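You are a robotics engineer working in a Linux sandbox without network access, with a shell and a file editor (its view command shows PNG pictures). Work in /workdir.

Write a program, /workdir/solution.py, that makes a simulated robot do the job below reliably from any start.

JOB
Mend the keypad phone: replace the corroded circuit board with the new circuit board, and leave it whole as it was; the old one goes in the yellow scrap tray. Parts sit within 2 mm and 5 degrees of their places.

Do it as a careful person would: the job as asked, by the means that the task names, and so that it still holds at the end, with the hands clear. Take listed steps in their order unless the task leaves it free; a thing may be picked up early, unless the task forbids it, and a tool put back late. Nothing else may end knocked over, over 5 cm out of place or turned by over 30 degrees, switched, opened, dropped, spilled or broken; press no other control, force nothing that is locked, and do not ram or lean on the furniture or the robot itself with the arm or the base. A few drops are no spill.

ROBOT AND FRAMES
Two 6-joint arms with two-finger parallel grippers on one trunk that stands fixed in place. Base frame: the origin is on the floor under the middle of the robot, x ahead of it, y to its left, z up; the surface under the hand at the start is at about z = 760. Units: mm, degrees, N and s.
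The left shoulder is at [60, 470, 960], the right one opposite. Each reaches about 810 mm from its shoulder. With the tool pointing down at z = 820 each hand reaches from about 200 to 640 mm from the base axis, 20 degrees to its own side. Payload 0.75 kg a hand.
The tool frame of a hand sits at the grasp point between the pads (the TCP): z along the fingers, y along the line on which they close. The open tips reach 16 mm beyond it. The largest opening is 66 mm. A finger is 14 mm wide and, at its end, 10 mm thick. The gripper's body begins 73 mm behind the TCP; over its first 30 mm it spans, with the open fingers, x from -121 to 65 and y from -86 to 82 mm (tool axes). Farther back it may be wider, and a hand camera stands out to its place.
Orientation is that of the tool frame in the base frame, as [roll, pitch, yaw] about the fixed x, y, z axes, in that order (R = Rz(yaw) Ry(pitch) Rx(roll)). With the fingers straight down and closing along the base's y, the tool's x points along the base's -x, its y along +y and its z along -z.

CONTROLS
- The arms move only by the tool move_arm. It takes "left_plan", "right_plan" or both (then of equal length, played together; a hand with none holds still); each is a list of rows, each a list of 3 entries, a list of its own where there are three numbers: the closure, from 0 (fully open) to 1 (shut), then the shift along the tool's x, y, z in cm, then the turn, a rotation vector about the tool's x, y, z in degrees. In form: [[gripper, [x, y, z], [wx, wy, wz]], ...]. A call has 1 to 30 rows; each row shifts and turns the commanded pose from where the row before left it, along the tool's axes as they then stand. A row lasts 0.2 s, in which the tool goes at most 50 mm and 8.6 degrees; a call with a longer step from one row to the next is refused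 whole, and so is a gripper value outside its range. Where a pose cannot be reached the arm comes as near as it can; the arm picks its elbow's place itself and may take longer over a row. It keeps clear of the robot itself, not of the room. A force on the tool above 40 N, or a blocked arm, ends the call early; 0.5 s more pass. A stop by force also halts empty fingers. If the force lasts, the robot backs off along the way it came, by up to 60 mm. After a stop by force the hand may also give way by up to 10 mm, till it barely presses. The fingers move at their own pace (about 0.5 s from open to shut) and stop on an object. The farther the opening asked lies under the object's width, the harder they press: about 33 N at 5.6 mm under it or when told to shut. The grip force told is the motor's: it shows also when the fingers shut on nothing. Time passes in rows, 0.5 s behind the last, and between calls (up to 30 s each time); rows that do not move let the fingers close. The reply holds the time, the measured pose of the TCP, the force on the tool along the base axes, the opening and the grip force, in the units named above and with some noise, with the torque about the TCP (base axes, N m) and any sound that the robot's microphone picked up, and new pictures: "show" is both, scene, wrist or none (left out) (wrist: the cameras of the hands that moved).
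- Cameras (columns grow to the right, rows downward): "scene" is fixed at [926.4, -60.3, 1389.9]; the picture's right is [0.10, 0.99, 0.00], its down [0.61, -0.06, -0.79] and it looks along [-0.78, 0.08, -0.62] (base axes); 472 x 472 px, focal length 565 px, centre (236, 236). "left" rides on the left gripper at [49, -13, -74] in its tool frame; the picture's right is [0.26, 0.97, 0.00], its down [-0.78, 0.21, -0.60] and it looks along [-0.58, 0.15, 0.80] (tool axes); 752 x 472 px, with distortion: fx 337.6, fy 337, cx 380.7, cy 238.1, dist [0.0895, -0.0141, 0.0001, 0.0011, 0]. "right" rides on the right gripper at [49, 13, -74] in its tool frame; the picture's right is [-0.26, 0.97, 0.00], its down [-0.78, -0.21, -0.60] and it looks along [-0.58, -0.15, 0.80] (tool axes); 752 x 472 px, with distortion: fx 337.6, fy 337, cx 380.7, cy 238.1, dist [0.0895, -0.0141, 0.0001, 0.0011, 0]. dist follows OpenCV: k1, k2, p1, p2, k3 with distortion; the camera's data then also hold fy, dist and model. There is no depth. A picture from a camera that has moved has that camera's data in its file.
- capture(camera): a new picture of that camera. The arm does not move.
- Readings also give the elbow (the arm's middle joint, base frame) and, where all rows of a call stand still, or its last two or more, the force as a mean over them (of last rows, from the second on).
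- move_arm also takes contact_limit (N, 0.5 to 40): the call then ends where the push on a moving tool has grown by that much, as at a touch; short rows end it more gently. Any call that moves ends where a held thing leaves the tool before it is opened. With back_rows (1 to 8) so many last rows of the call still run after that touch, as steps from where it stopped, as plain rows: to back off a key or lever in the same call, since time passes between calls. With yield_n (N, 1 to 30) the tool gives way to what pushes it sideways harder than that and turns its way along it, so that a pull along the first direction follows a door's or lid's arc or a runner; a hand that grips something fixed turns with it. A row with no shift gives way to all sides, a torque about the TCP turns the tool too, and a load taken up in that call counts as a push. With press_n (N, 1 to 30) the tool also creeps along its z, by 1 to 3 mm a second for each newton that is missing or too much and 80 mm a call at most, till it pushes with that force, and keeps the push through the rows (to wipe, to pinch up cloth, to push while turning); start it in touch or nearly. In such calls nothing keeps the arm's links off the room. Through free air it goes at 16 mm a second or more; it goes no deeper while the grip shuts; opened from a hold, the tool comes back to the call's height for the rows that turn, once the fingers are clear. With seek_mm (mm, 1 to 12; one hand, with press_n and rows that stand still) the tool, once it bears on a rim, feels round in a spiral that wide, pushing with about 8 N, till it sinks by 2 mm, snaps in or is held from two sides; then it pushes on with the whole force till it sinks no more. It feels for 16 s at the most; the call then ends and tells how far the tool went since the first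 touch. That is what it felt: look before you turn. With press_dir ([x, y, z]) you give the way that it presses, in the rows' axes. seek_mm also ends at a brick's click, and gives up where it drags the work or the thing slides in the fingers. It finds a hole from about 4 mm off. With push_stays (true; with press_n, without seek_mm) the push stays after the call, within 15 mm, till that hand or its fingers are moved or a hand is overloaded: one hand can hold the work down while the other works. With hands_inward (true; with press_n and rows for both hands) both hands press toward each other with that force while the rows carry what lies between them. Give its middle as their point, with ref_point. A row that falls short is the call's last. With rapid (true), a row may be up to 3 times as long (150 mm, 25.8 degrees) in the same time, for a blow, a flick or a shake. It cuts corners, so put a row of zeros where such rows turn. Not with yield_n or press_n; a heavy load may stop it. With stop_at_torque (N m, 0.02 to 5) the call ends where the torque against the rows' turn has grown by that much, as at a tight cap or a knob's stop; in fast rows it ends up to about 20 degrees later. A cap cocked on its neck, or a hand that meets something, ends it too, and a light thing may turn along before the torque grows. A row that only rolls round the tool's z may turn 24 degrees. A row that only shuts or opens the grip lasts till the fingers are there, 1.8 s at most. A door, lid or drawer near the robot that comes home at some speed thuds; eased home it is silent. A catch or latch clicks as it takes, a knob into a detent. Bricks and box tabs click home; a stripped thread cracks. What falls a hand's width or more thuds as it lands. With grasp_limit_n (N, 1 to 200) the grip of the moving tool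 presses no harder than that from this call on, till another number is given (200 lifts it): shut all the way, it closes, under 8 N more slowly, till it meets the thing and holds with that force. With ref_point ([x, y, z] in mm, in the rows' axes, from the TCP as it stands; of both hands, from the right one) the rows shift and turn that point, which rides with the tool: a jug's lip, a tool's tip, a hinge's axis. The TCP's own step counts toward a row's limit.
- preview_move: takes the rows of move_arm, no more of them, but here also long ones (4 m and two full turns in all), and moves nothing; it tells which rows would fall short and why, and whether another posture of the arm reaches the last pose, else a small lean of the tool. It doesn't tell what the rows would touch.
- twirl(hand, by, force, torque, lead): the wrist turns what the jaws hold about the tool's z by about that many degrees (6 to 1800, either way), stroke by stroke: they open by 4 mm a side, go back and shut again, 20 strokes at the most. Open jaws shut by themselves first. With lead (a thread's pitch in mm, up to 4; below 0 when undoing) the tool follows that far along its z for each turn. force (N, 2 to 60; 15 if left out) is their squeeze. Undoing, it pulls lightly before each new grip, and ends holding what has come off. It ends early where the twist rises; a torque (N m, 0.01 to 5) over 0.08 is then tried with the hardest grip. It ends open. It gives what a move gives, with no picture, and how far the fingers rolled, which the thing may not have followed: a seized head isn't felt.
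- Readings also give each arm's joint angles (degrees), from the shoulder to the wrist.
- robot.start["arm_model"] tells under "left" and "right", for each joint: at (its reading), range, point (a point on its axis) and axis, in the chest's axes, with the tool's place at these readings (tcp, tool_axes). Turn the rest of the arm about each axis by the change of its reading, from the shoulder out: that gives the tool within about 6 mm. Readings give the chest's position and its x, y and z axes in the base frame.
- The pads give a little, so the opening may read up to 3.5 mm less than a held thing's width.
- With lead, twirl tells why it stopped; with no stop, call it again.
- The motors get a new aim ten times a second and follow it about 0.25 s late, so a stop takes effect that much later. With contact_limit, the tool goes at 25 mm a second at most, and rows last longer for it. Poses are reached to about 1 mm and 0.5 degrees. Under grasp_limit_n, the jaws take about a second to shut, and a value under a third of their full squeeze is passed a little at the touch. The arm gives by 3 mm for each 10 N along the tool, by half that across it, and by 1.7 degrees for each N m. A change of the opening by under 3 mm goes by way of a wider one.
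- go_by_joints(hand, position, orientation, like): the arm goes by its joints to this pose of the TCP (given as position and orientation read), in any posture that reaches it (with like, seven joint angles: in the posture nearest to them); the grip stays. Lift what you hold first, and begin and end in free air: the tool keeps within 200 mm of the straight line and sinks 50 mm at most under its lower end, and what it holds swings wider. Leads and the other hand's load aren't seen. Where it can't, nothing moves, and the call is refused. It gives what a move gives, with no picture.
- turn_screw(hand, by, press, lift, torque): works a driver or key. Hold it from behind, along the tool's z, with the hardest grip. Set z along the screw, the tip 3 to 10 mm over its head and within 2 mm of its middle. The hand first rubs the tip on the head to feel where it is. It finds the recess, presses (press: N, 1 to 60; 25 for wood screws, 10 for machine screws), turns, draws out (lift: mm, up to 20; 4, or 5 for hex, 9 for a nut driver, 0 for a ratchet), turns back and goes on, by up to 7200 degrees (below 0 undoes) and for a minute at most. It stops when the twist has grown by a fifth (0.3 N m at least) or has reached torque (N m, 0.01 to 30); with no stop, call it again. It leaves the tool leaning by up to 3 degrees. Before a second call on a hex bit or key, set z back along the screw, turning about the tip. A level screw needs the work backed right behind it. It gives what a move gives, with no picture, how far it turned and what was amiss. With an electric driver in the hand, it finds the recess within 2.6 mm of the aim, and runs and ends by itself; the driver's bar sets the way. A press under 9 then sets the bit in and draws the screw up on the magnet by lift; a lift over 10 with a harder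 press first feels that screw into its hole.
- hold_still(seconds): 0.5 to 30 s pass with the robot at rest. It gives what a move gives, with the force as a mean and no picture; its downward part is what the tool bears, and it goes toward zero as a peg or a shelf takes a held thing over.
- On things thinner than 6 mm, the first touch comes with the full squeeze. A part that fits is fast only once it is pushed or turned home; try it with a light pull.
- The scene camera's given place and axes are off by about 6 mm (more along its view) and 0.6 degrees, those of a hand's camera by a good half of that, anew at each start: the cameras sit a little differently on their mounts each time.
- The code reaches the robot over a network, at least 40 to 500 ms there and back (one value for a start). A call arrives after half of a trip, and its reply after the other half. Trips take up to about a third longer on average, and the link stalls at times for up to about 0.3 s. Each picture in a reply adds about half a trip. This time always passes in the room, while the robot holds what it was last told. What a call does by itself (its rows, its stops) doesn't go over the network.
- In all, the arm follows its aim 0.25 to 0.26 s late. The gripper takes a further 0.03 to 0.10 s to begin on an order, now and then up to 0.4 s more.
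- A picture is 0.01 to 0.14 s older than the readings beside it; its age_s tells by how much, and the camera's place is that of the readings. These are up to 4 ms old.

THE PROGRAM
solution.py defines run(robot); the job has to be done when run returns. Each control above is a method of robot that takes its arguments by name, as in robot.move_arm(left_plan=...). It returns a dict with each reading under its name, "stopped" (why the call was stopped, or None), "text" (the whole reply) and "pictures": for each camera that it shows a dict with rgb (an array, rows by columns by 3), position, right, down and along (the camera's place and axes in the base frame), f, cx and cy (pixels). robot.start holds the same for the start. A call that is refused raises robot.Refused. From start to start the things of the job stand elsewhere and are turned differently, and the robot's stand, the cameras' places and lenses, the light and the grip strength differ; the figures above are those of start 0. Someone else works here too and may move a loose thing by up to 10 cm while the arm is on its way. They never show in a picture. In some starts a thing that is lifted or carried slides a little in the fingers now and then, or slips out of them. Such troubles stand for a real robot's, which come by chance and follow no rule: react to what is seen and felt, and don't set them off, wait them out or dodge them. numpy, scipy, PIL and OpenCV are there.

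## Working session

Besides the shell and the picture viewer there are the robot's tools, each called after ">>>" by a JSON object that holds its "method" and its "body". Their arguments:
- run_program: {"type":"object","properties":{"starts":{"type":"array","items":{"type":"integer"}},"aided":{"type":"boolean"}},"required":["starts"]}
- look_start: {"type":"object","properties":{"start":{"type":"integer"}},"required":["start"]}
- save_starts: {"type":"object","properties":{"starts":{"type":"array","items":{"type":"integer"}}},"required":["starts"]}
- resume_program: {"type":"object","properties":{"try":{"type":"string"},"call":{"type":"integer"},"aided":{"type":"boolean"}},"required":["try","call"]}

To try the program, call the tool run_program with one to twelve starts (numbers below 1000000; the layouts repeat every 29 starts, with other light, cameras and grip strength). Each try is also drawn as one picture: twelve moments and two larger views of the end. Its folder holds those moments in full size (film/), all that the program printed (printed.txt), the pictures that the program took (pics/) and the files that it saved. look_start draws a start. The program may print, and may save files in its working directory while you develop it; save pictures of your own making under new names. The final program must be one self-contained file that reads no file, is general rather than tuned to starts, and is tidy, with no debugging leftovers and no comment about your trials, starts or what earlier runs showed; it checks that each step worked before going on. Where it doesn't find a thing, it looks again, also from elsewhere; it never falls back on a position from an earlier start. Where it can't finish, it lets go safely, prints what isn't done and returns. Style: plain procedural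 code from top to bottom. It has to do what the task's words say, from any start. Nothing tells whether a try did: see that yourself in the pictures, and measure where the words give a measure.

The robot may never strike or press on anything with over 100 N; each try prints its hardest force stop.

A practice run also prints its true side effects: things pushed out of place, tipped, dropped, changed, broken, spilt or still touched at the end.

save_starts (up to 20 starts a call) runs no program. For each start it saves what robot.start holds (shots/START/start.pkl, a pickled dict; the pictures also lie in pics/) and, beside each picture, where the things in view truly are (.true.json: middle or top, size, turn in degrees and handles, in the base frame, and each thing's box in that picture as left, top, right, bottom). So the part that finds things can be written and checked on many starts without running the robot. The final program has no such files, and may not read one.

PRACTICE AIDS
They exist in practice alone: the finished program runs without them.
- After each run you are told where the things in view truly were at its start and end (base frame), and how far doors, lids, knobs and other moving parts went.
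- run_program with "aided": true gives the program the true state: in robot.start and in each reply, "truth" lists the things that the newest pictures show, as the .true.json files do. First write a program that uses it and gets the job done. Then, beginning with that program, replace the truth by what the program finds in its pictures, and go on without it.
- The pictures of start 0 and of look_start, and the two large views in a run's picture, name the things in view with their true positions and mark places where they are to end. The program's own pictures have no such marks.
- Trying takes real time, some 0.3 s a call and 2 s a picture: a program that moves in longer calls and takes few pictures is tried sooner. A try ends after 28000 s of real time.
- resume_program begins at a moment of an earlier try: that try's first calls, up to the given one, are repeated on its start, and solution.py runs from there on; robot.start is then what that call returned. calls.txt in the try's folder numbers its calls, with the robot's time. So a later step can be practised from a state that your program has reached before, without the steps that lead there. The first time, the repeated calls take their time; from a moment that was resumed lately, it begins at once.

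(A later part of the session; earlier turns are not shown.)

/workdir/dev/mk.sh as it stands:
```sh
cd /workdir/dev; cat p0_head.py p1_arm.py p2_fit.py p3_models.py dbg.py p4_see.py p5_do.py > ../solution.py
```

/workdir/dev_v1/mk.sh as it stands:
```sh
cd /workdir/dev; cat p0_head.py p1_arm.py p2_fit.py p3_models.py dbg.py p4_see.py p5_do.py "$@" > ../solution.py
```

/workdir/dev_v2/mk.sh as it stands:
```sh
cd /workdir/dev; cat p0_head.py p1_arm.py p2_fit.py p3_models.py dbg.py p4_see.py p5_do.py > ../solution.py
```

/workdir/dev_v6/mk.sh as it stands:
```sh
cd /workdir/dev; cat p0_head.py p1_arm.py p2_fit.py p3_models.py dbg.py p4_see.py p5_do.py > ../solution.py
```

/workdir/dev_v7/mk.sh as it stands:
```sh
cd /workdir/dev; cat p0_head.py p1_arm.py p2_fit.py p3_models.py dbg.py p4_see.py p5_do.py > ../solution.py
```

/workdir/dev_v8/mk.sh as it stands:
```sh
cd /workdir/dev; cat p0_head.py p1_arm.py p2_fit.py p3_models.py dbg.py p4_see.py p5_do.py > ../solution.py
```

>>> {"method": "run_program", "body": {"starts": [151,152,153,154,155,156,157,158,159,160,161,162]}}

```text
start 151: the program ran to its end; ended at 690 s after 206 calls; force stops 0; side effects: none; picture: runs/049_start151/film.png
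truly, at the start (base frame, mm): new circuit board middle [532.0, 204.0, 763.0], turned -91.0 degrees; inner frame middle [450.0, -50.0, 792.0], turned -90.0 degrees; blue back cover middle [450.0, -50.0, 798.0], turned -90.0 degrees; yellow scrap tray top [450.0, -215.0, 764.0], turned -90.0 degrees; board rest middle [450.0, 95.0, 765.0], turned -90.0 degrees; yellow scrap tray middle [450.0, -215.0, 771.0], turned -90.0 degrees; charging plug middle [523.0, -380.0, 763.0], turned -90.0 degrees; keypad phone holder middle [450.0, -50.0, 774.0], turned -90.0 degrees; charging cable middle [491.0, -463.0, 763.0]; phone with a flat battery middle [650.0, -310.0, 764.0], turned 90.0 degrees; spare battery middle [665.0, -240.0, 763.0], turned -90.0 degrees; spare battery middle [665.0, -175.0, 763.0], turned -90.0 degrees; spare battery middle [665.0, -110.0, 763.0], turned -90.0 degrees; bench charger middle [590.0, -610.0, 777.0], turned -90.0 degrees; warming plate key middle [710.0, -540.0, 788.0], slid to -0.0 (shut 0.0, open 2.0); screen warming plate middle [780.0, -470.0, 797.0], turned -90.0 degrees
truly, at the end (base frame, mm): new circuit board middle [450.0, -50.0, 789.0], turned -90.0 degrees; inner frame middle [450.0, -50.0, 792.0], turned -90.0 degrees; blue back cover middle [450.0, -50.0, 798.0], turned -90.0 degrees; corroded circuit board middle [449.0, -214.0, 767.0], turned -90.0 degrees; yellow scrap tray top [450.0, -215.0, 764.0], turned -90.0 degrees; yellow scrap tray middle [450.0, -215.0, 771.0], turned -90.0 degrees; charging plug middle [519.0, -376.0, 763.0], turned -81.0 degrees; charging cable middle [490.0, -462.0, 763.0]; board rest middle [450.0, 95.0, 765.0], turned -90.0 degrees; keypad phone holder middle [450.0, -50.0, 774.0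], turned -90.0 degrees; phone with a flat battery middle [650.0, -310.0, 764.0], turned 90.0 degrees
truly, parts that move: warming plate key slides from 0 (shut) to 2 (open) mm: -0 at the start, -0 to -0 on the way, -0 at the end
the right hand was stopped: stopped in row 8 (right hand): the held thing left the tool; the commanded pose is now the measured one
the right hand was stopped: stopped in row 12 (right hand): the held thing left the tool; the commanded pose is now the measured one
The phone is mended and the old board is in the tray.

start 152: the program ran to its end; ended at 537 s after 166 calls; force stops 0; side effects: none; picture: runs/049_start152/film.png
truly, at the start (base frame, mm): new circuit board middle [344.0, 179.0, 765.0], turned 91.0 degrees; inner frame middle [350.0, 50.0, 792.0], turned -90.0 degrees; blue back cover middle [350.0, 50.0, 798.0], turned -90.0 degrees; yellow scrap tray top [350.0, -115.0, 764.0], turned -90.0 degrees; yellow scrap tray middle [350.0, -115.0, 771.0], turned -90.0 degrees; keypad phone holder middle [350.0, 50.0, 774.0], turned -90.0 degrees; board rest middle [436.0, 218.0, 765.0], turned -98.0 degrees; charging plug middle [423.0, -280.0, 763.0], turned -90.0 degrees; spare battery middle [565.0, -75.0, 763.0], turned -90.0 degrees; spare battery middle [565.0, -140.0, 763.0], turned -90.0 degrees; spare battery middle [565.0, -10.0, 763.0], turned -90.0 degrees; phone with a flat battery middle [550.0, -210.0, 764.0], turned 90.0 degrees; charging cable middle [391.0, -363.0, 763.0]; finger cot box middle [690.0, 394.0, 778.0], turned -61.0 degrees; rubber band middle [734.0, 245.0, 761.0]; spare parts box middle [690.0, 508.0, 793.0], turned -90.0 degrees
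truly, at the end (base frame, mm): inner frame middle [350.0, 51.0, 792.0], turned -90.0 degrees; blue back cover middle [350.0, 51.0, 798.0], turned -90.0 degrees; corroded circuit board middle [350.0, -113.0, 767.0], turned -90.0 degrees; yellow scrap tray top [350.0, -115.0, 764.0], turned -90.0 degrees; charging cable middle [391.0, -363.0, 763.0]; board rest middle [436.0, 218.0, 765.0], turned -98.0 degrees; yellow scrap tray middle [350.0, -115.0, 771.0], turned -90.0 degrees; bench charger middle [490.0, -510.0, 777.0], turned -90.0 degrees; keypad phone holder middle [350.0, 51.0, 774.0], turned -90.0 degrees; phone with a flat battery middle [550.0, -210.0, 764.0], turned 90.0 degrees; warming plate key middle [610.0, -440.0, 788.0], slid to -0.0 (shut 0.0, open 2.0); spare battery middle [565.0, -140.0, 763.0], turned -90.0 degrees
truly, parts that move: warming plate key slides from 0 (shut) to 2 (open) mm: -0 at the start, -0 to -0 on the way, -0 at the end; short tweezers leg turns from 0 (shut) to 3 (open) degrees: -0 at the start, -0 to -0 on the way, -0 at the end
The phone is mended and the old board is in the tray.

start 153: the program ran to its end; ended at 969 s after 323 calls; force stops 0; side effects: none; picture: runs/049_start153/film.png
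truly, at the start (base frame, mm): new circuit board middle [358.0, 191.0, 770.0], turned 53.0 degrees; inner frame middle [350.0, 50.0, 792.0], turned -90.0 degrees; blue back cover middle [350.0, 50.0, 798.0], turned -90.0 degrees; yellow scrap tray top [350.0, -115.0, 764.0], turned -90.0 degrees; yellow scrap tray middle [350.0, -115.0, 771.0], turned -90.0 degrees; keypad phone holder middle [350.0, 50.0, 774.0], turned -90.0 degrees; board rest middle [424.0, 179.0, 765.0], turned -65.0 degrees; charging plug middle [423.0, -280.0, 763.0], turned -90.0 degrees; spare battery middle [565.0, -140.0, 763.0], turned -90.0 degrees; spare battery middle [565.0, -75.0, 763.0], turned -90.0 degrees; phone with a flat battery middle [550.0, -210.0, 764.0], turned 90.0 degrees; spare battery middle [565.0, -10.0, 763.0], turned -90.0 degrees; charging cable middle [391.0, -363.0, 763.0]
truly, at the end (base frame, mm): inner frame middle [350.0, 47.0, 792.0], turned -90.0 degrees; blue back cover middle [350.0, 47.0, 798.0], turned -90.0 degrees; corroded circuit board middle [348.0, -116.0, 767.0], turned -88.0 degrees; yellow scrap tray top [350.0, -116.0, 764.0], turned -90.0 degrees; charging cable middle [391.0, -363.0, 763.0]; charging plug middle [423.0, -280.0, 763.0], turned -90.0 degrees; board rest middle [424.0, 179.0, 765.0], turned -65.0 degrees; yellow scrap tray middle [350.0, -116.0, 771.0], turned -90.0 degrees; bench charger middle [490.0, -510.0, 777.0], turned -90.0 degrees; keypad phone holder middle [350.0, 47.0, 774.0], turned -89.0 degrees; phone with a flat battery middle [550.0, -210.0, 764.0], turned 90.0 degrees; warming plate key middle [610.0, -440.0, 788.0], slid to -0.0 (shut 0.0, open 2.0); spare battery middle [565.0, -140.0, 763.0],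 turned -90.0 degrees; screen warming plate middle [680.0, -370.0, 797.0], turned -90.0 degrees
truly, parts that move: warming plate key slides from 0 (shut) to 2 (open) mm: -0 at the start, -0 to -0 on the way, -0 at the end; short tweezers leg turns from 0 (shut) to 3 (open) degrees: -0 at the start, -0 to -0 on the way, -0 at the end; long tweezers leg turns from 0 (shut) to 3 (open) degrees: -0 at the start, -0 to -0 on the way, -0 at the end
the frame is not where it was
The phone is mended and the old board is in the tray.

start 154: the program ran to its end; ended at 595 s after 169 calls; force stops 0; side effects: none; picture: runs/049_start154/film.png
truly, at the start (base frame, mm): new circuit board middle [375.0, 188.0, 763.0], turned 92.0 degrees; inner frame middle [450.0, -50.0, 792.0], turned -90.0 degrees; blue back cover middle [450.0, -50.0, 798.0], turned -90.0 degrees; yellow scrap tray top [450.0, -215.0, 764.0], turned -90.0 degrees; board rest middle [450.0, 95.0, 765.0], turned -90.0 degrees; keypad phone holder middle [450.0, -50.0, 774.0], turned -90.0 degrees; yellow scrap tray middle [450.0, -215.0, 771.0], turned -90.0 degrees; charging plug middle [523.0, -380.0, 763.0], turned -90.0 degrees; spare battery middle [665.0, -110.0, 763.0], turned -90.0 degrees
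truly, at the end (base frame, mm): new circuit board middle [450.0, -50.0, 789.0], turned -90.0 degrees; inner frame middle [450.0, -50.0, 792.0], turned -89.0 degrees; blue back cover middle [450.0, -50.0, 798.0], turned -90.0 degrees; corroded circuit board middle [449.0, -215.0, 767.0], turned -90.0 degrees; yellow scrap tray top [450.0, -215.0, 764.0], turned -90.0 degrees; yellow scrap tray middle [450.0, -215.0, 771.0], turned -90.0 degrees; charging plug middle [523.0, -380.0, 763.0], turned -90.0 degrees; charging cable middle [491.0, -463.0, 763.0]; board rest middle [450.0, 95.0, 765.0], turned -90.0 degrees; keypad phone holder middle [450.0, -50.0, 774.0], turned -90.0 degrees; phone with a flat battery middle [650.0, -310.0, 764.0], turned 90.0 degrees
truly, parts that move: warming plate key slides from 0 (shut) to 2 (open) mm: -0 at the start, -0 to -0 on the way, -0 at the end
The phone is mended and the old board is in the tray.

start 155: the program ran to its end; ended at 550 s after 163 calls; force stops 0; side effects: none; picture: runs/049_start155/film.png
truly, at the start (base frame, mm): new circuit board middle [375.0, 186.0, 767.0], turned -149.0 degrees; inner frame middle [350.0, 50.0, 792.0], turned -90.0 degrees; blue back cover middle [350.0, 50.0, 798.0], turned -90.0 degrees; yellow scrap tray top [350.0, -115.0, 764.0], turned -90.0 degrees; yellow scrap tray middle [350.0, -115.0, 771.0], turned -90.0 degrees; keypad phone holder middle [350.0, 50.0, 774.0], turned -90.0 degrees; charging plug middle [423.0, -280.0, 763.0], turned -90.0 degrees; spare battery middle [565.0, -75.0, 763.0], turned -90.0 degrees; spare battery middle [565.0, -140.0, 763.0], turned -90.0 degrees; phone with a flat battery middle [550.0, -210.0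, 764.0], turned 90.0 degrees; spare battery middle [565.0, -10.0, 763.0], turned -90.0 degrees; board rest middle [440.0, 202.0, 765.0], turned -102.0 degrees; charging cable middle [391.0, -363.0, 763.0]
truly, at the end (base frame, mm): inner frame middle [350.0, 51.0, 792.0], turned -90.0 degrees; blue back cover middle [350.0, 51.0, 798.0], turned -90.0 degrees; corroded circuit board middle [349.0, -118.0, 767.0], turned -90.0 degrees; yellow scrap tray top [350.0, -115.0, 764.0], turned -90.0 degrees; charging cable middle [391.0, -363.0, 763.0]; charging plug middle [423.0, -280.0, 763.0], turned -90.0 degrees; board rest middle [440.0, 202.0, 765.0], turned -102.0 degrees; yellow scrap tray middle [350.0, -115.0, 771.0], turned -90.0 degrees; bench charger middle [490.0, -510.0, 777.0], turned -90.0 degrees; phone with a flat battery middle [550.0, -210.0, 764.0], turned 90.0 degrees; keypad phone holder middle [350.0, 51.0, 774.0], turned -90.0 degrees; warming plate key middle [610.0, -440.0, 788.0], slid to -0.0 (shut 0.0, open 2.0); spare battery middle [565.0, -140.0, 763.0], turned -90.0 degrees; screen warming plate middle [680.0, -370.0, 797.0], turned -90.0 degrees; spare battery middle [565.0, -75.0, 763.0], turned -90.0 degrees
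truly, parts that move: warming plate key slides from 0 (shut) to 2 (open) mm: -0 at the start, -0 to -0 on the way, -0 at the end
The phone is mended and the old board is in the tray.

start 156: the program ran to its end; ended at 548 s after 169 calls; force stops 0; side effects: none; picture: runs/049_start156/film.png
truly, at the start (base frame, mm): new circuit board middle [490.0, 194.0, 769.0], turned -80.0 degrees; inner frame middle [450.0, 50.0, 792.0], turned -90.0 degrees; blue back cover middle [450.0, 50.0, 798.0], turned -90.0 degrees; yellow scrap tray top [450.0, -115.0, 764.0], turned -90.0 degrees; yellow scrap tray middle [450.0, -115.0, 771.0], turned -90.0 degrees; keypad phone holder middle [450.0, 50.0, 774.0], turned -90.0 degrees; charging cable middle [491.0, -363.0, 763.0]; spare battery middle [665.0, -75.0, 763.0], turned -90.0 degrees; spare battery middle [665.0, -140.0, 763.0], turned -90.0 degrees; phone with a flat battery middle [650.0, -210.0, 764.0], turned 90.0 degrees; spare battery middle [665.0, -10.0, 763.0], turned -90.0 degrees; board rest middle [570.0, 224.0, 765.0], turned -60.0 degrees
truly, at the end (base frame, mm): inner frame middle [450.0, 49.0, 792.0], turned -90.0 degrees; blue back cover middle [450.0, 49.0, 798.0], turned -90.0 degrees; corroded circuit board middle [449.0, -118.0, 767.0], turned -90.0 degrees; yellow scrap tray top [450.0, -115.0, 764.0], turned -90.0 degrees; charging cable middle [491.0, -363.0, 763.0]; charging plug middle [523.0, -280.0, 763.0], turned -90.0 degrees; yellow scrap tray middle [450.0, -115.0, 771.0], turned -90.0 degrees; board rest middle [570.0, 224.0, 765.0], turned -60.0 degrees; keypad phone holder middle [450.0, 49.0, 774.0], turned -90.0 degrees; bench charger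 middle [590.0, -510.0, 777.0], turned -90.0 degrees; phone with a flat battery middle [650.0, -210.0, 764.0], turned 90.0 degrees
The phone is mended and the old board is in the tray.

start 157: the program ran to its end; ended at 541 s after 178 calls; force stops 0; side effects: none; picture: runs/049_start157/film.png
truly, at the start (base frame, mm): new circuit board middle [398.0, 184.0, 772.0], turned -126.0 degrees; inner frame middle [350.0, 50.0, 792.0], turned -90.0 degrees; blue back cover middle [350.0, 50.0, 798.0], turned -90.0 degrees; yellow scrap tray top [350.0, -115.0, 764.0], turned -90.0 degrees; board rest middle [354.0, 213.0, 765.0], turned -108.0 degrees; yellow scrap tray middle [350.0, -115.0, 771.0], turned -90.0 degrees; keypad phone holder middle [350.0, 50.0, 774.0], turned -90.0 degrees; charging plug middle [423.0, -280.0, 763.0], turned -90.0 degrees; phone with a flat battery middle [550.0, -210.0, 764.0], turned 90.0 degrees; spare battery middle [565.0, -140.0, 763.0], turned -90.0 degrees; spare battery middle [565.0, -75.0, 763.0], turned -90.0 degrees; charging cable middle [391.0, -363.0, 763.0]; spare battery middle [565.0, -10.0, 763.0], turned -90.0 degrees
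truly, at the end (base frame, mm): inner frame middle [350.0, 48.0, 792.0], turned -90.0 degrees; blue back cover middle [350.0, 48.0, 798.0], turned -90.0 degrees; corroded circuit board middle [347.0, -116.0, 766.0], turned -90.0 degrees; yellow scrap tray top [350.0, -118.0, 764.0], turned -90.0 degrees; charging cable middle [391.0, -363.0, 763.0]; board rest middle [354.0, 213.0, 765.0], turned -108.0 degrees; charging plug middle [423.0, -280.0, 763.0], turned -90.0 degrees; yellow scrap tray middle [350.0, -118.0, 771.0], turned -90.0 degrees; bench charger middle [490.0, -510.0, 777.0], turned -90.0 degrees; keypad phone holder middle [350.0, 48.0, 774.0], turned -90.0 degrees; phone with a flat battery middle [550.0, -210.0, 764.0], turned 90.0 degrees; warming plate key middle [610.0, -440.0, 788.0], slid to -0.0 (shut 0.0, open 2.0); spare battery middle [565.0, -140.0, 763.0], turned -90.0 degrees
truly, parts that move: warming plate key slides from 0 (shut) to 2 (open) mm: -0 at the start, -0 to -0 on the way, -0 at the end; short tweezers leg turns from 0 (shut) to 3 (open) degrees: -0 at the start, -0 to -0 on the way, -0 at the end
The phone is mended and the old board is in the tray.

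start 158: the program ran to its end; ended at 513 s after 156 calls; force stops 0; side effects: none; picture: runs/049_start158/film.png
truly, at the start (base frame, mm): new circuit board middle [460.0, 101.0, 774.0], turned -97.0 degrees; inner frame middle [350.0, 0.0, 792.0], turned -90.0 degrees; blue back cover middle [350.0, 0.0, 798.0], turned -90.0 degrees; yellow scrap tray top [350.0, -165.0, 764.0], turned -90.0 degrees; yellow scrap tray middle [350.0, -165.0, 771.0], turned -90.0 degrees; keypad phone holder middle [350.0, 0.0, 774.0], turned -90.0 degrees; charging plug middle [423.0, -330.0, 763.0], turned -90.0 degrees; spare battery middle [565.0, -125.0, 763.0], turned -90.0 degrees; board rest middle [430.0, 106.0, 765.0], turned -87.0 degrees; spare battery middle [565.0, -190.0, 763.0], turned -90.0 degrees; spare battery middle [565.0, -60.0, 763.0], turned -90.0 degrees; phone with a flat battery middle [550.0, -260.0, 764.0], turned 90.0 degrees; charging cable middle [391.0, -413.0, 763.0]
truly, at the end (base frame, mm): inner frame middle [350.0, -1.0, 792.0], turned -90.0 degrees; blue back cover middle [350.0, -1.0, 798.0], turned -90.0 degrees; corroded circuit board middle [350.0, -164.0, 767.0], turned -90.0 degrees; yellow scrap tray top [350.0, -166.0, 764.0], turned -90.0 degrees; charging cable middle [391.0, -413.0, 763.0]; charging plug middle [423.0, -330.0, 763.0], turned -90.0 degrees; yellow scrap tray middle [350.0, -166.0, 771.0], turned -90.0 degrees; board rest middle [430.0, 106.0, 765.0], turned -87.0 degrees; phone with a flat battery middle [550.0, -260.0, 764.0], turned 90.0 degrees; bench charger middle [490.0, -560.0, 777.0], turned -90.0 degrees; spare battery middle [565.0, -190.0, 763.0], turned -90.0 degrees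; keypad phone holder middle [350.0, -1.0, 774.0], turned -90.0 degrees; warming plate key middle [610.0, -490.0, 788.0], slid to -0.0 (shut 0.0, open 2.0); spare battery middle [565.0, -125.0, 763.0], turned -90.0 degrees; screen warming plate middle [680.0, -420.0, 797.0], turned -90.0 degrees
truly, parts that move: warming plate key slides from 0 (shut) to 2 (open) mm: -0 at the start, -0 to -0 on the way, -0 at the end
The phone is mended and the old board is in the tray.

start 159: the program ran to its end; ended at 615 s after 197 calls; force stops 0; side effects: none; picture: runs/049_start159/film.png
truly, at the start (base frame, mm): new circuit board middle [374.0, 152.0, 763.0], turned -62.0 degrees; inner frame middle [450.0, -50.0, 792.0], turned -90.0 degrees; blue back cover middle [450.0, -50.0, 798.0], turned -90.0 degrees; yellow scrap tray top [450.0, -215.0, 764.0], turned -90.0 degrees; board rest middle [450.0, 95.0, 765.0], turned -90.0 degrees; keypad phone holder middle [450.0, -50.0, 774.0], turned -90.0 degrees; yellow scrap tray middle [450.0, -215.0, 771.0], turned -90.0 degrees; charging plug middle [523.0, -380.0, 763.0], turned -90.0 degrees; spare battery middle [665.0, -175.0, 763.0], turned -90.0 degrees
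truly, at the end (base frame, mm): new circuit board middle [450.0, -49.0, 789.0], turned -90.0 degrees; inner frame middle [450.0, -49.0, 792.0], turned -90.0 degrees; blue back cover middle [450.0, -49.0, 798.0], turned -90.0 degrees; corroded circuit board middle [449.0, -215.0, 767.0], turned -90.0 degrees; yellow scrap tray top [450.0, -213.0, 764.0], turned -90.0 degrees; yellow scrap tray middle [450.0, -213.0, 771.0], turned -90.0 degrees; charging cable middle [491.0, -463.0, 763.0]; charging plug middle [523.0, -380.0, 763.0], turned -90.0 degrees; board rest middle [450.0, 95.0, 765.0], turned -90.0 degrees; keypad phone holder middle [450.0, -49.0, 774.0], turned -90.0 degrees; phone with a flat battery middle [650.0, -310.0, 764.0], turned 90.0 degrees
truly, parts that move: warming plate key slides from 0 (shut) to 2 (open) mm: -0 at the start, -0 to -0 on the way, -0 at the end; bench cupboard door turns from 0 (shut) to 110 (open) degrees: 0 at the start, 0 to 0 on the way, 0 at the end
the right hand was stopped: stopped in row 6 (right hand): the held thing left the tool; the commanded pose is now the measured one
the right hand was stopped: stopped in row 4 (right hand): the held thing left the tool; the commanded pose is now the measured one
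The phone is mended and the old board is in the tray.

start 160: the program ran to its end; ended at 654 s after 191 calls; force stops 0; side effects: none; picture: runs/049_start160/film.png
truly, at the start (base frame, mm): new circuit board middle [486.0, 156.0, 765.0], turned -84.0 degrees; inner frame middle [400.0, 50.0, 792.0], turned -90.0 degrees; blue back cover middle [400.0, 50.0, 798.0], turned -90.0 degrees; yellow scrap tray top [400.0, -115.0, 764.0], turned -90.0 degrees; yellow scrap tray middle [400.0, -115.0, 771.0], turned -90.0 degrees; keypad phone holder middle [400.0, 50.0, 774.0], turned -90.0 degrees; board rest middle [390.0, 184.0, 765.0], turned -79.0 degrees; spare battery middle [615.0, -75.0, 763.0], turned -90.0 degrees; spare battery middle [615.0, -10.0, 763.0], turned -90.0 degrees; spare battery middle [615.0, -140.0, 763.0], turned -90.0 degrees; phone with a flat battery middle [600.0, -210.0, 764.0], turned 90.0 degrees; charging cable middle [441.0, -363.0, 763.0]
truly, at the end (base frame, mm): inner frame middle [400.0, 49.0, 792.0], turned -90.0 degrees; blue back cover middle [400.0, 49.0, 798.0], turned -90.0 degrees; corroded circuit board middle [399.0, -113.0, 767.0], turned -91.0 degrees; yellow scrap tray top [400.0, -116.0, 764.0], turned -90.0 degrees; charging cable middle [441.0, -363.0, 763.0]; board rest middle [390.0, 184.0, 765.0], turned -80.0 degrees; charging plug middle [473.0, -280.0, 763.0], turned -90.0 degrees; yellow scrap tray middle [400.0, -116.0, 771.0], turned -90.0 degrees; keypad phone holder middle [400.0, 49.0, 774.0], turned -90.0 degrees; bench charger middle [540.0, -510.0, 777.0], turned -90.0 degrees; phone with a flat battery middle [600.0, -210.0, 764.0], turned 90.0 degrees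; warming plate key middle [660.0, -440.0, 788.0], slid to -0.0 (shut 0.0, open 2.0)
truly, parts that move: warming plate key slides from 0 (shut) to 2 (open) mm: -0 at the start, -0 to -0 on the way, -0 at the end
the left hand was stopped: stopped in row 10 (left hand): the held thing left the tool; the commanded pose is now the measured one
the left hand was stopped: stopped in row 16 (left hand): the held thing left the tool; the commanded pose is now the measured one
The phone is mended and the old board is in the tray.

start 161: the program ran to its end; ended at 527 s after 186 calls; force stops 0; side effects: none; picture: runs/049_start161/film.png
truly, at the start (base frame, mm): new circuit board middle [436.0, 197.0, 770.0], turned 12.0 degrees; inner frame middle [450.0, 50.0, 792.0], turned -90.0 degrees; blue back cover middle [450.0, 50.0, 798.0], turned -90.0 degrees; yellow scrap tray top [450.0, -115.0, 764.0], turned -90.0 degrees; yellow scrap tray middle [450.0, -115.0, 771.0], turned -90.0 degrees; keypad phone holder middle [450.0, 50.0, 774.0], turned -90.0 degrees; board rest middle [492.0, 196.0, 765.0], turned -66.0 degrees; charging plug middle [523.0, -280.0, 763.0], turned -90.0 degrees; charging cable middle [491.0, -363.0, 763.0]; spare battery middle [665.0, -75.0, 763.0], turned -90.0 degrees; spare battery middle [665.0, -140.0, 763.0], turned -90.0 degrees; phone with a flat battery middle [650.0, -210.0, 764.0], turned 90.0 degrees; spare battery middle [665.0, -10.0, 763.0], turned -90.0 degrees
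truly, at the end (base frame, mm): inner frame middle [450.0, 49.0, 792.0], turned -90.0 degrees; blue back cover middle [450.0, 49.0, 798.0], turned -90.0 degrees; corroded circuit board middle [450.0, -110.0, 767.0], turned -90.0 degrees; yellow scrap tray top [450.0, -113.0, 764.0], turned -90.0 degrees; charging cable middle [491.0, -363.0, 763.0]; charging plug middle [523.0, -280.0, 763.0], turned -90.0 degrees; board rest middle [492.0, 196.0, 765.0], turned -66.0 degrees; yellow scrap tray middle [450.0, -113.0, 771.0], turned -90.0 degrees; keypad phone holder middle [450.0, 49.0, 774.0], turned -90.0 degrees; bench charger middle [590.0, -510.0, 777.0], turned -90.0 degrees; phone with a flat battery middle [650.0, -210.0, 764.0], turned 90.0 degrees
The phone is mended and the old board is in the tray.

start 162: the program ran to its end; ended at 573 s after 182 calls; force stops 0; side effects: none; picture: runs/049_start162/film.png
truly, at the start (base frame, mm): new circuit board middle [426.0, 156.0, 768.0], turned -83.0 degrees; inner frame middle [450.0, -50.0, 792.0], turned -90.0 degrees; blue back cover middle [450.0, -50.0, 798.0], turned -90.0 degrees; yellow scrap tray top [450.0, -215.0, 764.0], turned -90.0 degrees; yellow scrap tray middle [450.0, -215.0, 771.0], turned -90.0 degrees; keypad phone holder middle [450.0, -50.0, 774.0], turned -90.0 degrees; board rest middle [505.0, 123.0, 765.0], turned -97.0 degrees; charging plug middle [523.0, -380.0, 763.0], turned -90.0 degrees; spare battery middle [665.0, -175.0, 763.0], turned -90.0 degrees; spare battery middle [665.0, -110.0, 763.0], turned -90.0 degrees; spare battery middle [665.0, -240.0, 763.0], turned -90.0 degrees; phone with a flat battery middle [650.0, -310.0, 764.0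], turned 90.0 degrees; charging cable middle [491.0, -463.0, 763.0]
truly, at the end (base frame, mm): new circuit board middle [450.0, -50.0, 789.0], turned -90.0 degrees; inner frame middle [450.0, -50.0, 792.0], turned -90.0 degrees; blue back cover middle [450.0, -50.0, 798.0], turned -90.0 degrees; corroded circuit board middle [451.0, -214.0, 767.0], turned -90.0 degrees; yellow scrap tray top [450.0, -215.0, 764.0], turned -90.0 degrees; yellow scrap tray middle [450.0, -215.0, 771.0], turned -90.0 degrees; charging plug middle [523.0, -380.0, 763.0], turned -90.0 degrees; charging cable middle [491.0, -463.0, 763.0]; board rest middle [505.0, 123.0, 765.0], turned -97.0 degrees; keypad phone holder middle [450.0, -50.0, 774.0], turned -90.0 degrees; phone with a flat battery middle [650.0, -310.0, 764.0], turned 90.0 degrees
truly, parts that move: warming plate key slides from 0 (shut) to 2 (open) mm: -0 at the start, -0 to -0 on the way, -0 at the end
the right hand was stopped: stopped in row 6 (right hand): the held thing left the tool; the commanded pose is now the measured one
The phone is mended and the old board is in the tray.
```

View /workdir/runs/049_start153/film.png

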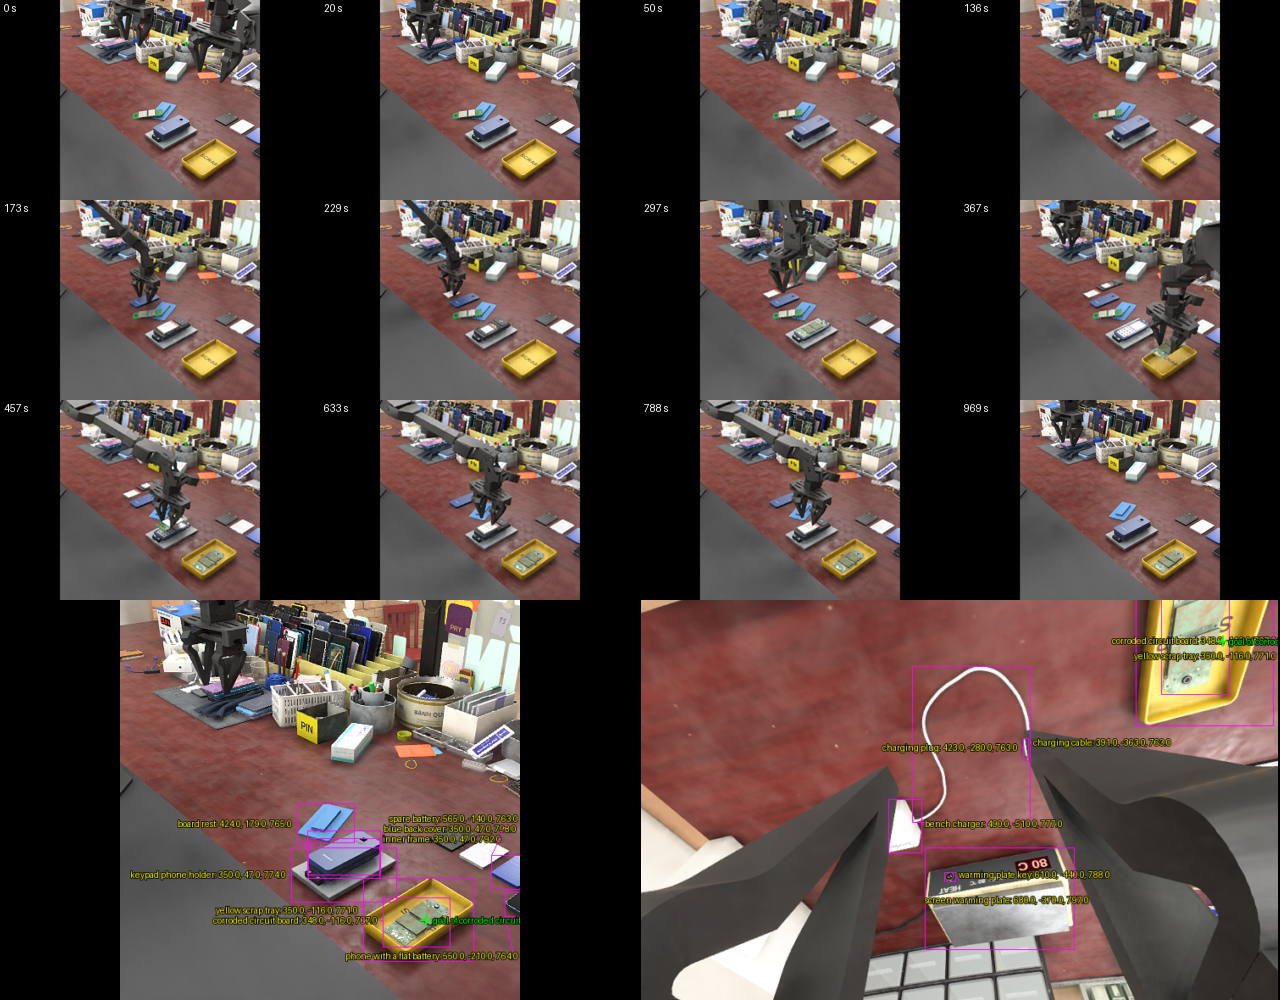

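```bash
cd /workdir; cat tmp/m.py; head -5 runs/049_start153/calls.txt | cut -c1-250; ls runs/049_start153/pics | grep png | wc -l; ls runs/049_start153/pics | grep png | tr '\n' ' ' | sed 's/.png//g' | cut -c1-2500; grep -n -i -E "snap|pop|thud|click" runs/049_start153/calls.txt | cut -c1-200
```

```text
import cv2,numpy as np,sys,glob
run=sys.argv[1]; ims=[]
for k in sys.argv[2:]:
    im=cv2.imread(glob.glob('/workdir/runs/%s/pics/%03d_*.png'%(run,int(k)))[0]); im=cv2.copyMakeBorder(im,0,0,0,752-im.shape[1],cv2.BORDER_CONSTANT)
    im=cv2.resize(im,(500,314),interpolation=cv2.INTER_AREA); cv2.putText(im,k,(5,20),0,.6,(0,255,255),2); ims.append(im)
while len(ims)%3: ims.append(ims[0]*0)
cv2.imwrite('/workdir/tmp/a.png',np.vstack([np.hstack(ims[i:i+3]) for i in range(0,len(ims),3)]))
1 2.6 s move_arm
2 4.1 s move_arm
3 6.0 s move_arm
4 8.9 s move_arm
5 13.1 s move_arm
248
000_left 000_right 000_scene 002_left 003_left 005_left 008_right 009_right 010_right 012_scene 013_scene 014_scene 015_left 017_left 018_left 020_left 022_left 026_right 027_right 029_right 032_left 033_left 035_left 037_left 038_left 041_left 042_left 043_left 045_left 046_left 051_left 052_left 054_left 055_left 057_left 058_left 060_left 061_left 063_left 064_left 065_left 070_left 071_left 073_left 074_left 075_left 078_left 079_left 080_left 081_left 082_left 084_left 088_left 089_left 091_left 092_left 093_left 094_left 097_left 098_left 099_left 100_left 105_left 107_right 108_right 110_right 111_right 112_right 114_right 115_right 116_right 117_right 119_right 123_right 126_left 127_left 128_left 129_left 130_left 132_left 134_left 135_left 139_left 140_left 142_left 143_left 144_left 146_left 147_left 148_left 149_left 151_left 152_left 153_left 154_left 155_left 156_left 157_left 158_left 161_left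 162_left 164_left 166_left 167_left 168_left 169_left 170_left 171_left 173_left 174_left 176_left 177_left 178_left 179_left 180_left 181_left 182_left 183_left 184_left 185_left 186_left 187_left 189_left 192_left 196_left 197_left 198_left 199_left 200_left 203_left 204_left 205_left 206_left 207_left 208_left 209_left 210_left 211_left 212_left 213_left 215_left 218_left 219_left 220_left 221_left 223_left 224_left 225_left 226_left 227_left 228_left 229_left 233_left 234_left 235_left 236_left 238_left 239_left 240_left 241_left 242_left 243_left 244_left 247_left 248_left 250_left 251_left 252_left 253_left 255_left 256_left 257_left 258_left 263_left 264_left 265_left 266_left 267_left 268_left 269_left 271_left 272_left 273_left 274_left 275_left 276_left 278_left 279_left 280_left 281_left 284_left 285_left 286_left 287_left 288_left 290_left 291_left 292_left 293_left 294_left 295_left 296_left 300_left 301_left 302_left 303_left 305_left 306_left 307_left 308_left 309_left 312_left 313_left 314_left 316_left 317_left 319_left 320_left 321_left 322_left 326_left 327_left 328_left 329_left 330_left 331_left 332_left 335_left 336_left 337_left 338_left 339_left 340_left 341_left 344_left 345_left 346_left 347_left 349_left 350_left 351_left 353_left 354_left 355_left 356_left 359_left 363_left 365_right 
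```

```bash
cd /workdir; python tmp/m.py 049_start153 187 189 192 196 200 213 215 218 219 229 233 234
```

```text
(no output)
```

View /workdir/tmp/a.png

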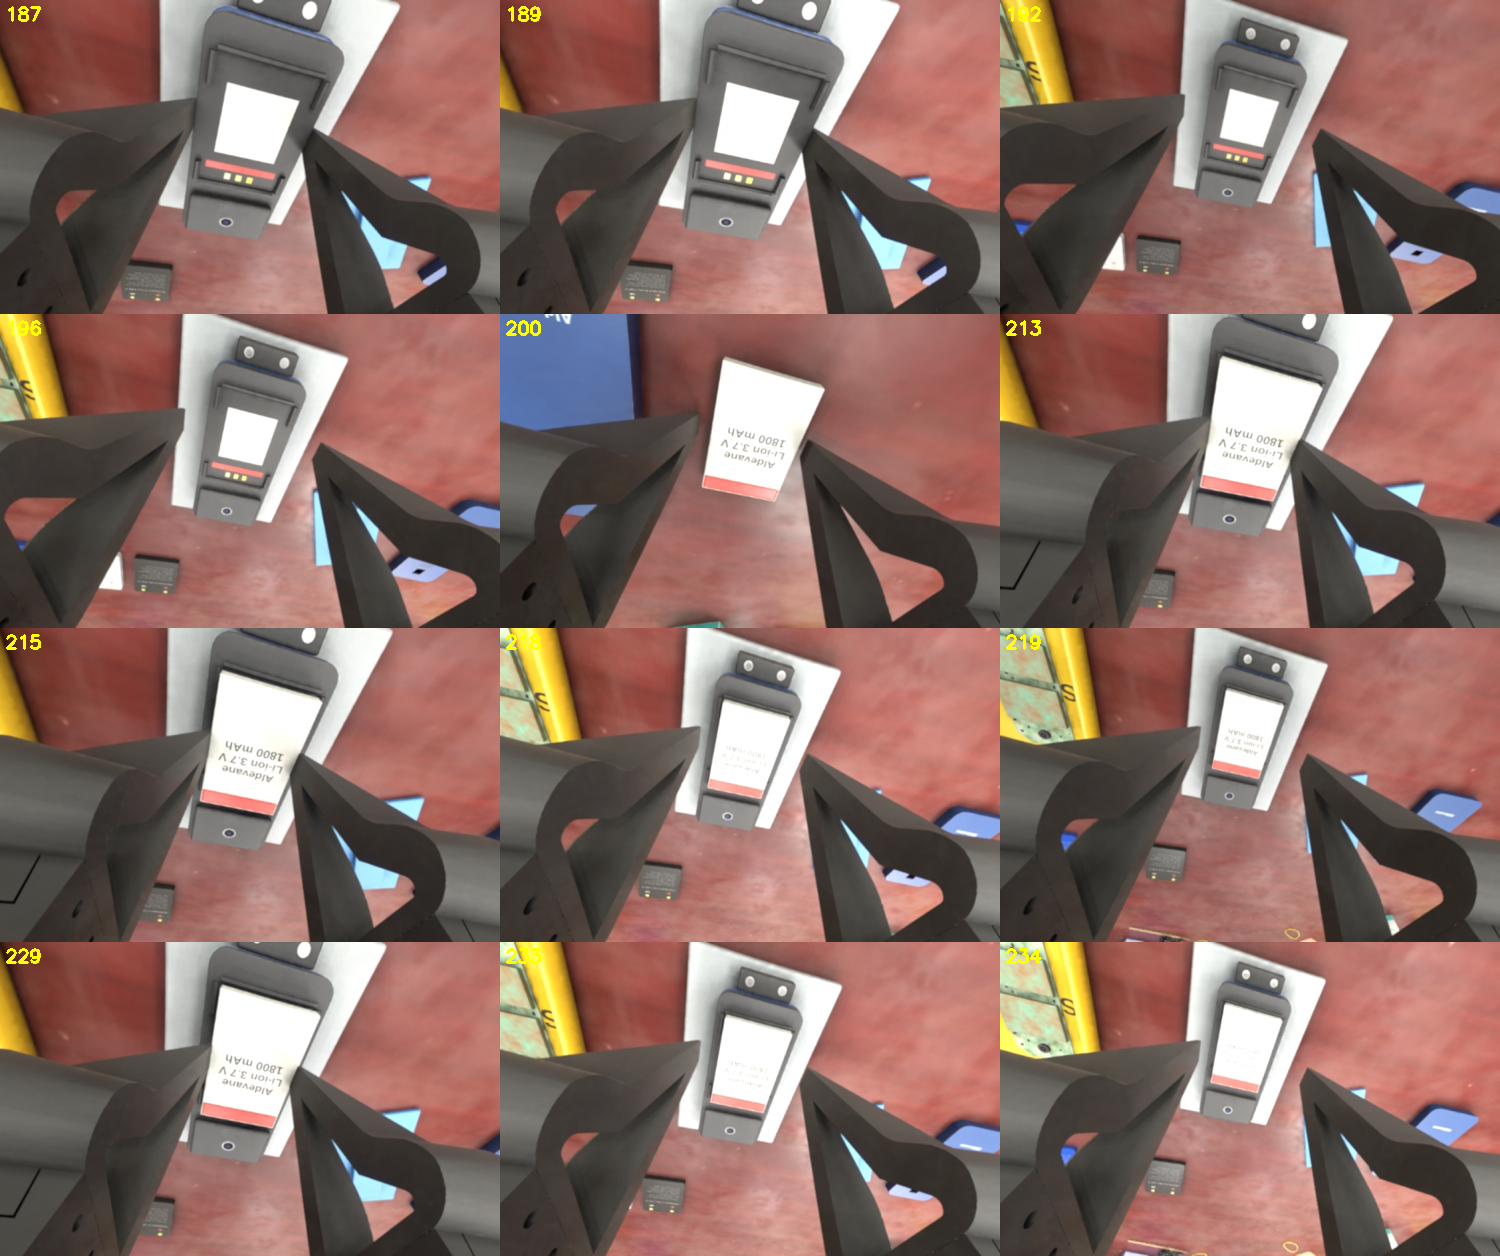

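```bash
cd /workdir; sh dev/mk.sh; grep -h " check " runs/04[4-7]_*/trace.txt | grep battery | sed -E 's/.*check +//; s/F \[.*\] o [0-9.]+//' | cut -c1-150 | awk '{print}' | sed -E 's/( +(bat|tra|hol|res) [0-9.]+\/-?[0-9.]+)+//' | tail -50
```

```text
[-4.3 -0.8  2.  -0.1  3.1  1.8] battery 5.0 [0.4 0.3 3.7 3.7]
[ 0.  -0.1  0.6 -0.1  0.3  0.1] battery 0.2 [0.4 0.4 0.7 0.8]
[ 0.3  0.2  0.5 -0.1  0.1 -0.1] battery 0.3 [0.5 0.4 0.5 0.6]
[ 0.4 -0.1  0.5  0.   0.  -0.1] battery 0.4 [0.5 0.5 0.5 0.5]
[ 0.5  0.2  0.1  0.  -0.3 -0.2] battery 0.6 [ 0.3  0.3 -0.  -0. ]
[   1.1    0.4    0.9    9.     2.  -179.6] battery 63.0 [-1.7 -2.6  3.5  4.4]
[ 0.5 -0.1  0.1  0.  -0.2  0.1] battery 0.5 [ 0.2  0.2 -0.   0. ]
[ 0.2  0.   0.2 -0.1  0.2 -0.3] battery 0.3 [0.1 0.  0.3 0.3]
[ 0.3  0.   0.1 -0.2 -0.3  0. ] battery 0.3 [ 0.4  0.2 -0.1  0. ]
[ 0.2 -0.1  0.1 -0.1 -0.2 -0.2] battery 0.3 [ 0.3  0.2 -0.   0.1]
[ 0.4  0.3  0.5 -0.1 -0.2  0.1] battery 0.4 [0.6 0.6 0.3 0.4]
[ 0.   0.3  0.3  0.1  0.3 -0.1] battery 0.4 [0.2 0.2 0.5 0.5]
[ 0.4 -0.2  0.1  0.  -0.2  0. ] battery 0.4 [0.3 0.3 0.  0. ]
[ 0.4  0.2  0.4 -0.2  0.2  0. ] battery 0.4 [0.3 0.2 0.5 0.6]
[ 0.   0.2  0.4 -0.3  0.7  0.1] battery 0.3 [ 0.1 -0.1  0.7  0.9]
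[ 0.5 -0.1  0.2 -0.1 -0.2  0.1] battery 0.5 [0.3 0.3 0.1 0.1]
[ 0.2 -0.2  0.9  0.1  0.3  0.9] battery 0.7 [0.7 0.7 1.1 1. ]
[ 0.2  0.1  0.3 -0.1 -0.1  0. ] battery 0.2 [0.4 0.3 0.2 0.3]
[ 0.3  0.4 -0.1  0.  -0.5  0. ] battery 0.4 [ 0.2  0.2 -0.4 -0.4]
[ 0.4  0.4  0.3 -0.1  0.1 -0.2] battery 0.5 [0.3 0.3 0.3 0.4]
[ 0.2  0.2  0.2  0.   0.  -0.1] battery 0.3 [0.2 0.2 0.2 0.2]
[0.2 0.1 0.3 0.  0.  0. ] battery 0.2 [0.3 0.3 0.3 0.3]
[ 6.5 -1.5  2.4 -0.7 -2.8 -3. ] battery 7.7 [4.2 3.8 0.7 1.1]
[-0.3  0.2  1.1  0.   0.5 -0.1] battery 0.4 [0.9 0.8 1.4 1.4]
[-0.1  0.2  0.8  0.   0.2 -0.2] battery 0.4 [0.7 0.6 0.9 0.9]
[ 0.5  0.  -0.1  0.  -0.7  0.1] battery 0.6 [ 0.3  0.3 -0.5 -0.5]
[ 0.1  0.   0.2  0.   0.3 -0.2] battery 0.2 [0.1 0.1 0.4 0.4]
[0.1 0.2 0.1 0.  0.2 0.1] battery 0.3 [ 0.  -0.   0.2  0.2]
[ 0.6  0.3  0.  -0.1  0.   0.1] battery 0.6 [ 0.1 -0.  -0.1  0. ]
[ 0.3  0.   0.1 -0.2 -0.2  0.2] battery 0.4 [ 0.2  0.1 -0.1  0.1]
[ 0.4  0.3  0.2 -0.1 -0.1  0.2] battery 0.4 [0.3 0.2 0.1 0.2]
[-3.5 -4.5  2.1 -1.7  1.9  9.7] battery 10.0 [1.5 0.5 2.7 3.7]
[ 0.2  0.3  0.1 -0.1  0.1 -0.3] battery 0.4 [ 0.  -0.1  0.1  0.2]
[  0.9   0.1   0.7  -8.8   1.7 179.3] battery 63.0 [-2.7 -2.   4.1  3.4]
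[  2.    1.9  -4.4  -6.2   3.3 178.5] battery 64.5 [-7.3 -5.9 -1.6 -3. ]
[ 0.6 -0.1  0.5  0.1 -0.3 -0.6] battery 0.8 [0.6 0.7 0.4 0.3]
[ 0.2  0.   0.1  0.  -0.1  0.1] battery 0.3 [0.2 0.2 0.1 0.1]
[ 0.1 -0.1  0.2  0.  -0.1  0.4] battery 0.3 [0.2 0.2 0.2 0.2]
[-18.6   8.5  -0.2   0.    4.7  88. ] battery 68.6 [-2.9 -0.9  2.4  0.4]
[-18.    8.3  -2.4   1.    4.4  86.9] battery 67.3 [-4.8 -2.4  0.  -2.3]
[ 0.1 -0.2  0.2  0.   0.2  0.1] battery 0.3 [0.  0.  0.3 0.3]
[ 0.   0.1  0.5  0.1  0.3 -0.3] battery 0.3 [0.3 0.3 0.7 0.7]
[ 0.1 -0.2  0.1 -0.1  0.3 -0.2] battery 0.3 [-0.  -0.1  0.2  0.3]
[ 0.1 -0.1  0.2 -0.2  0.5  0.1] battery 0.1 [-0.  -0.2  0.4  0.5]
[ 0.2 -0.2  0.1 -0.1 -0.1  0.1] battery 0.2 [0.2 0.1 0.  0.1]
[ 0.4  0.3 -0.1  0.  -0.3  0.2] battery 0.4 [ 0.   0.1 -0.3 -0.3]
[ 0.2  0.2 -0.1  0.   0.1  0.1] battery 0.2 [-0.1 -0.1 -0.1 -0.1]
[ 0.4  0.2  0.1  0.  -0.2 -0.1] battery 0.4 [ 0.2  0.2 -0.   0. ]
[0.1 0.1 0.2 0.1 0.1 0.2] battery 0.2 [0.1 0.1 0.2 0.2]
[ 0.3  0.2  0.3 -0.1  0.  -0.1] battery 0.3 [0.3 0.3 0.2 0.3]
```

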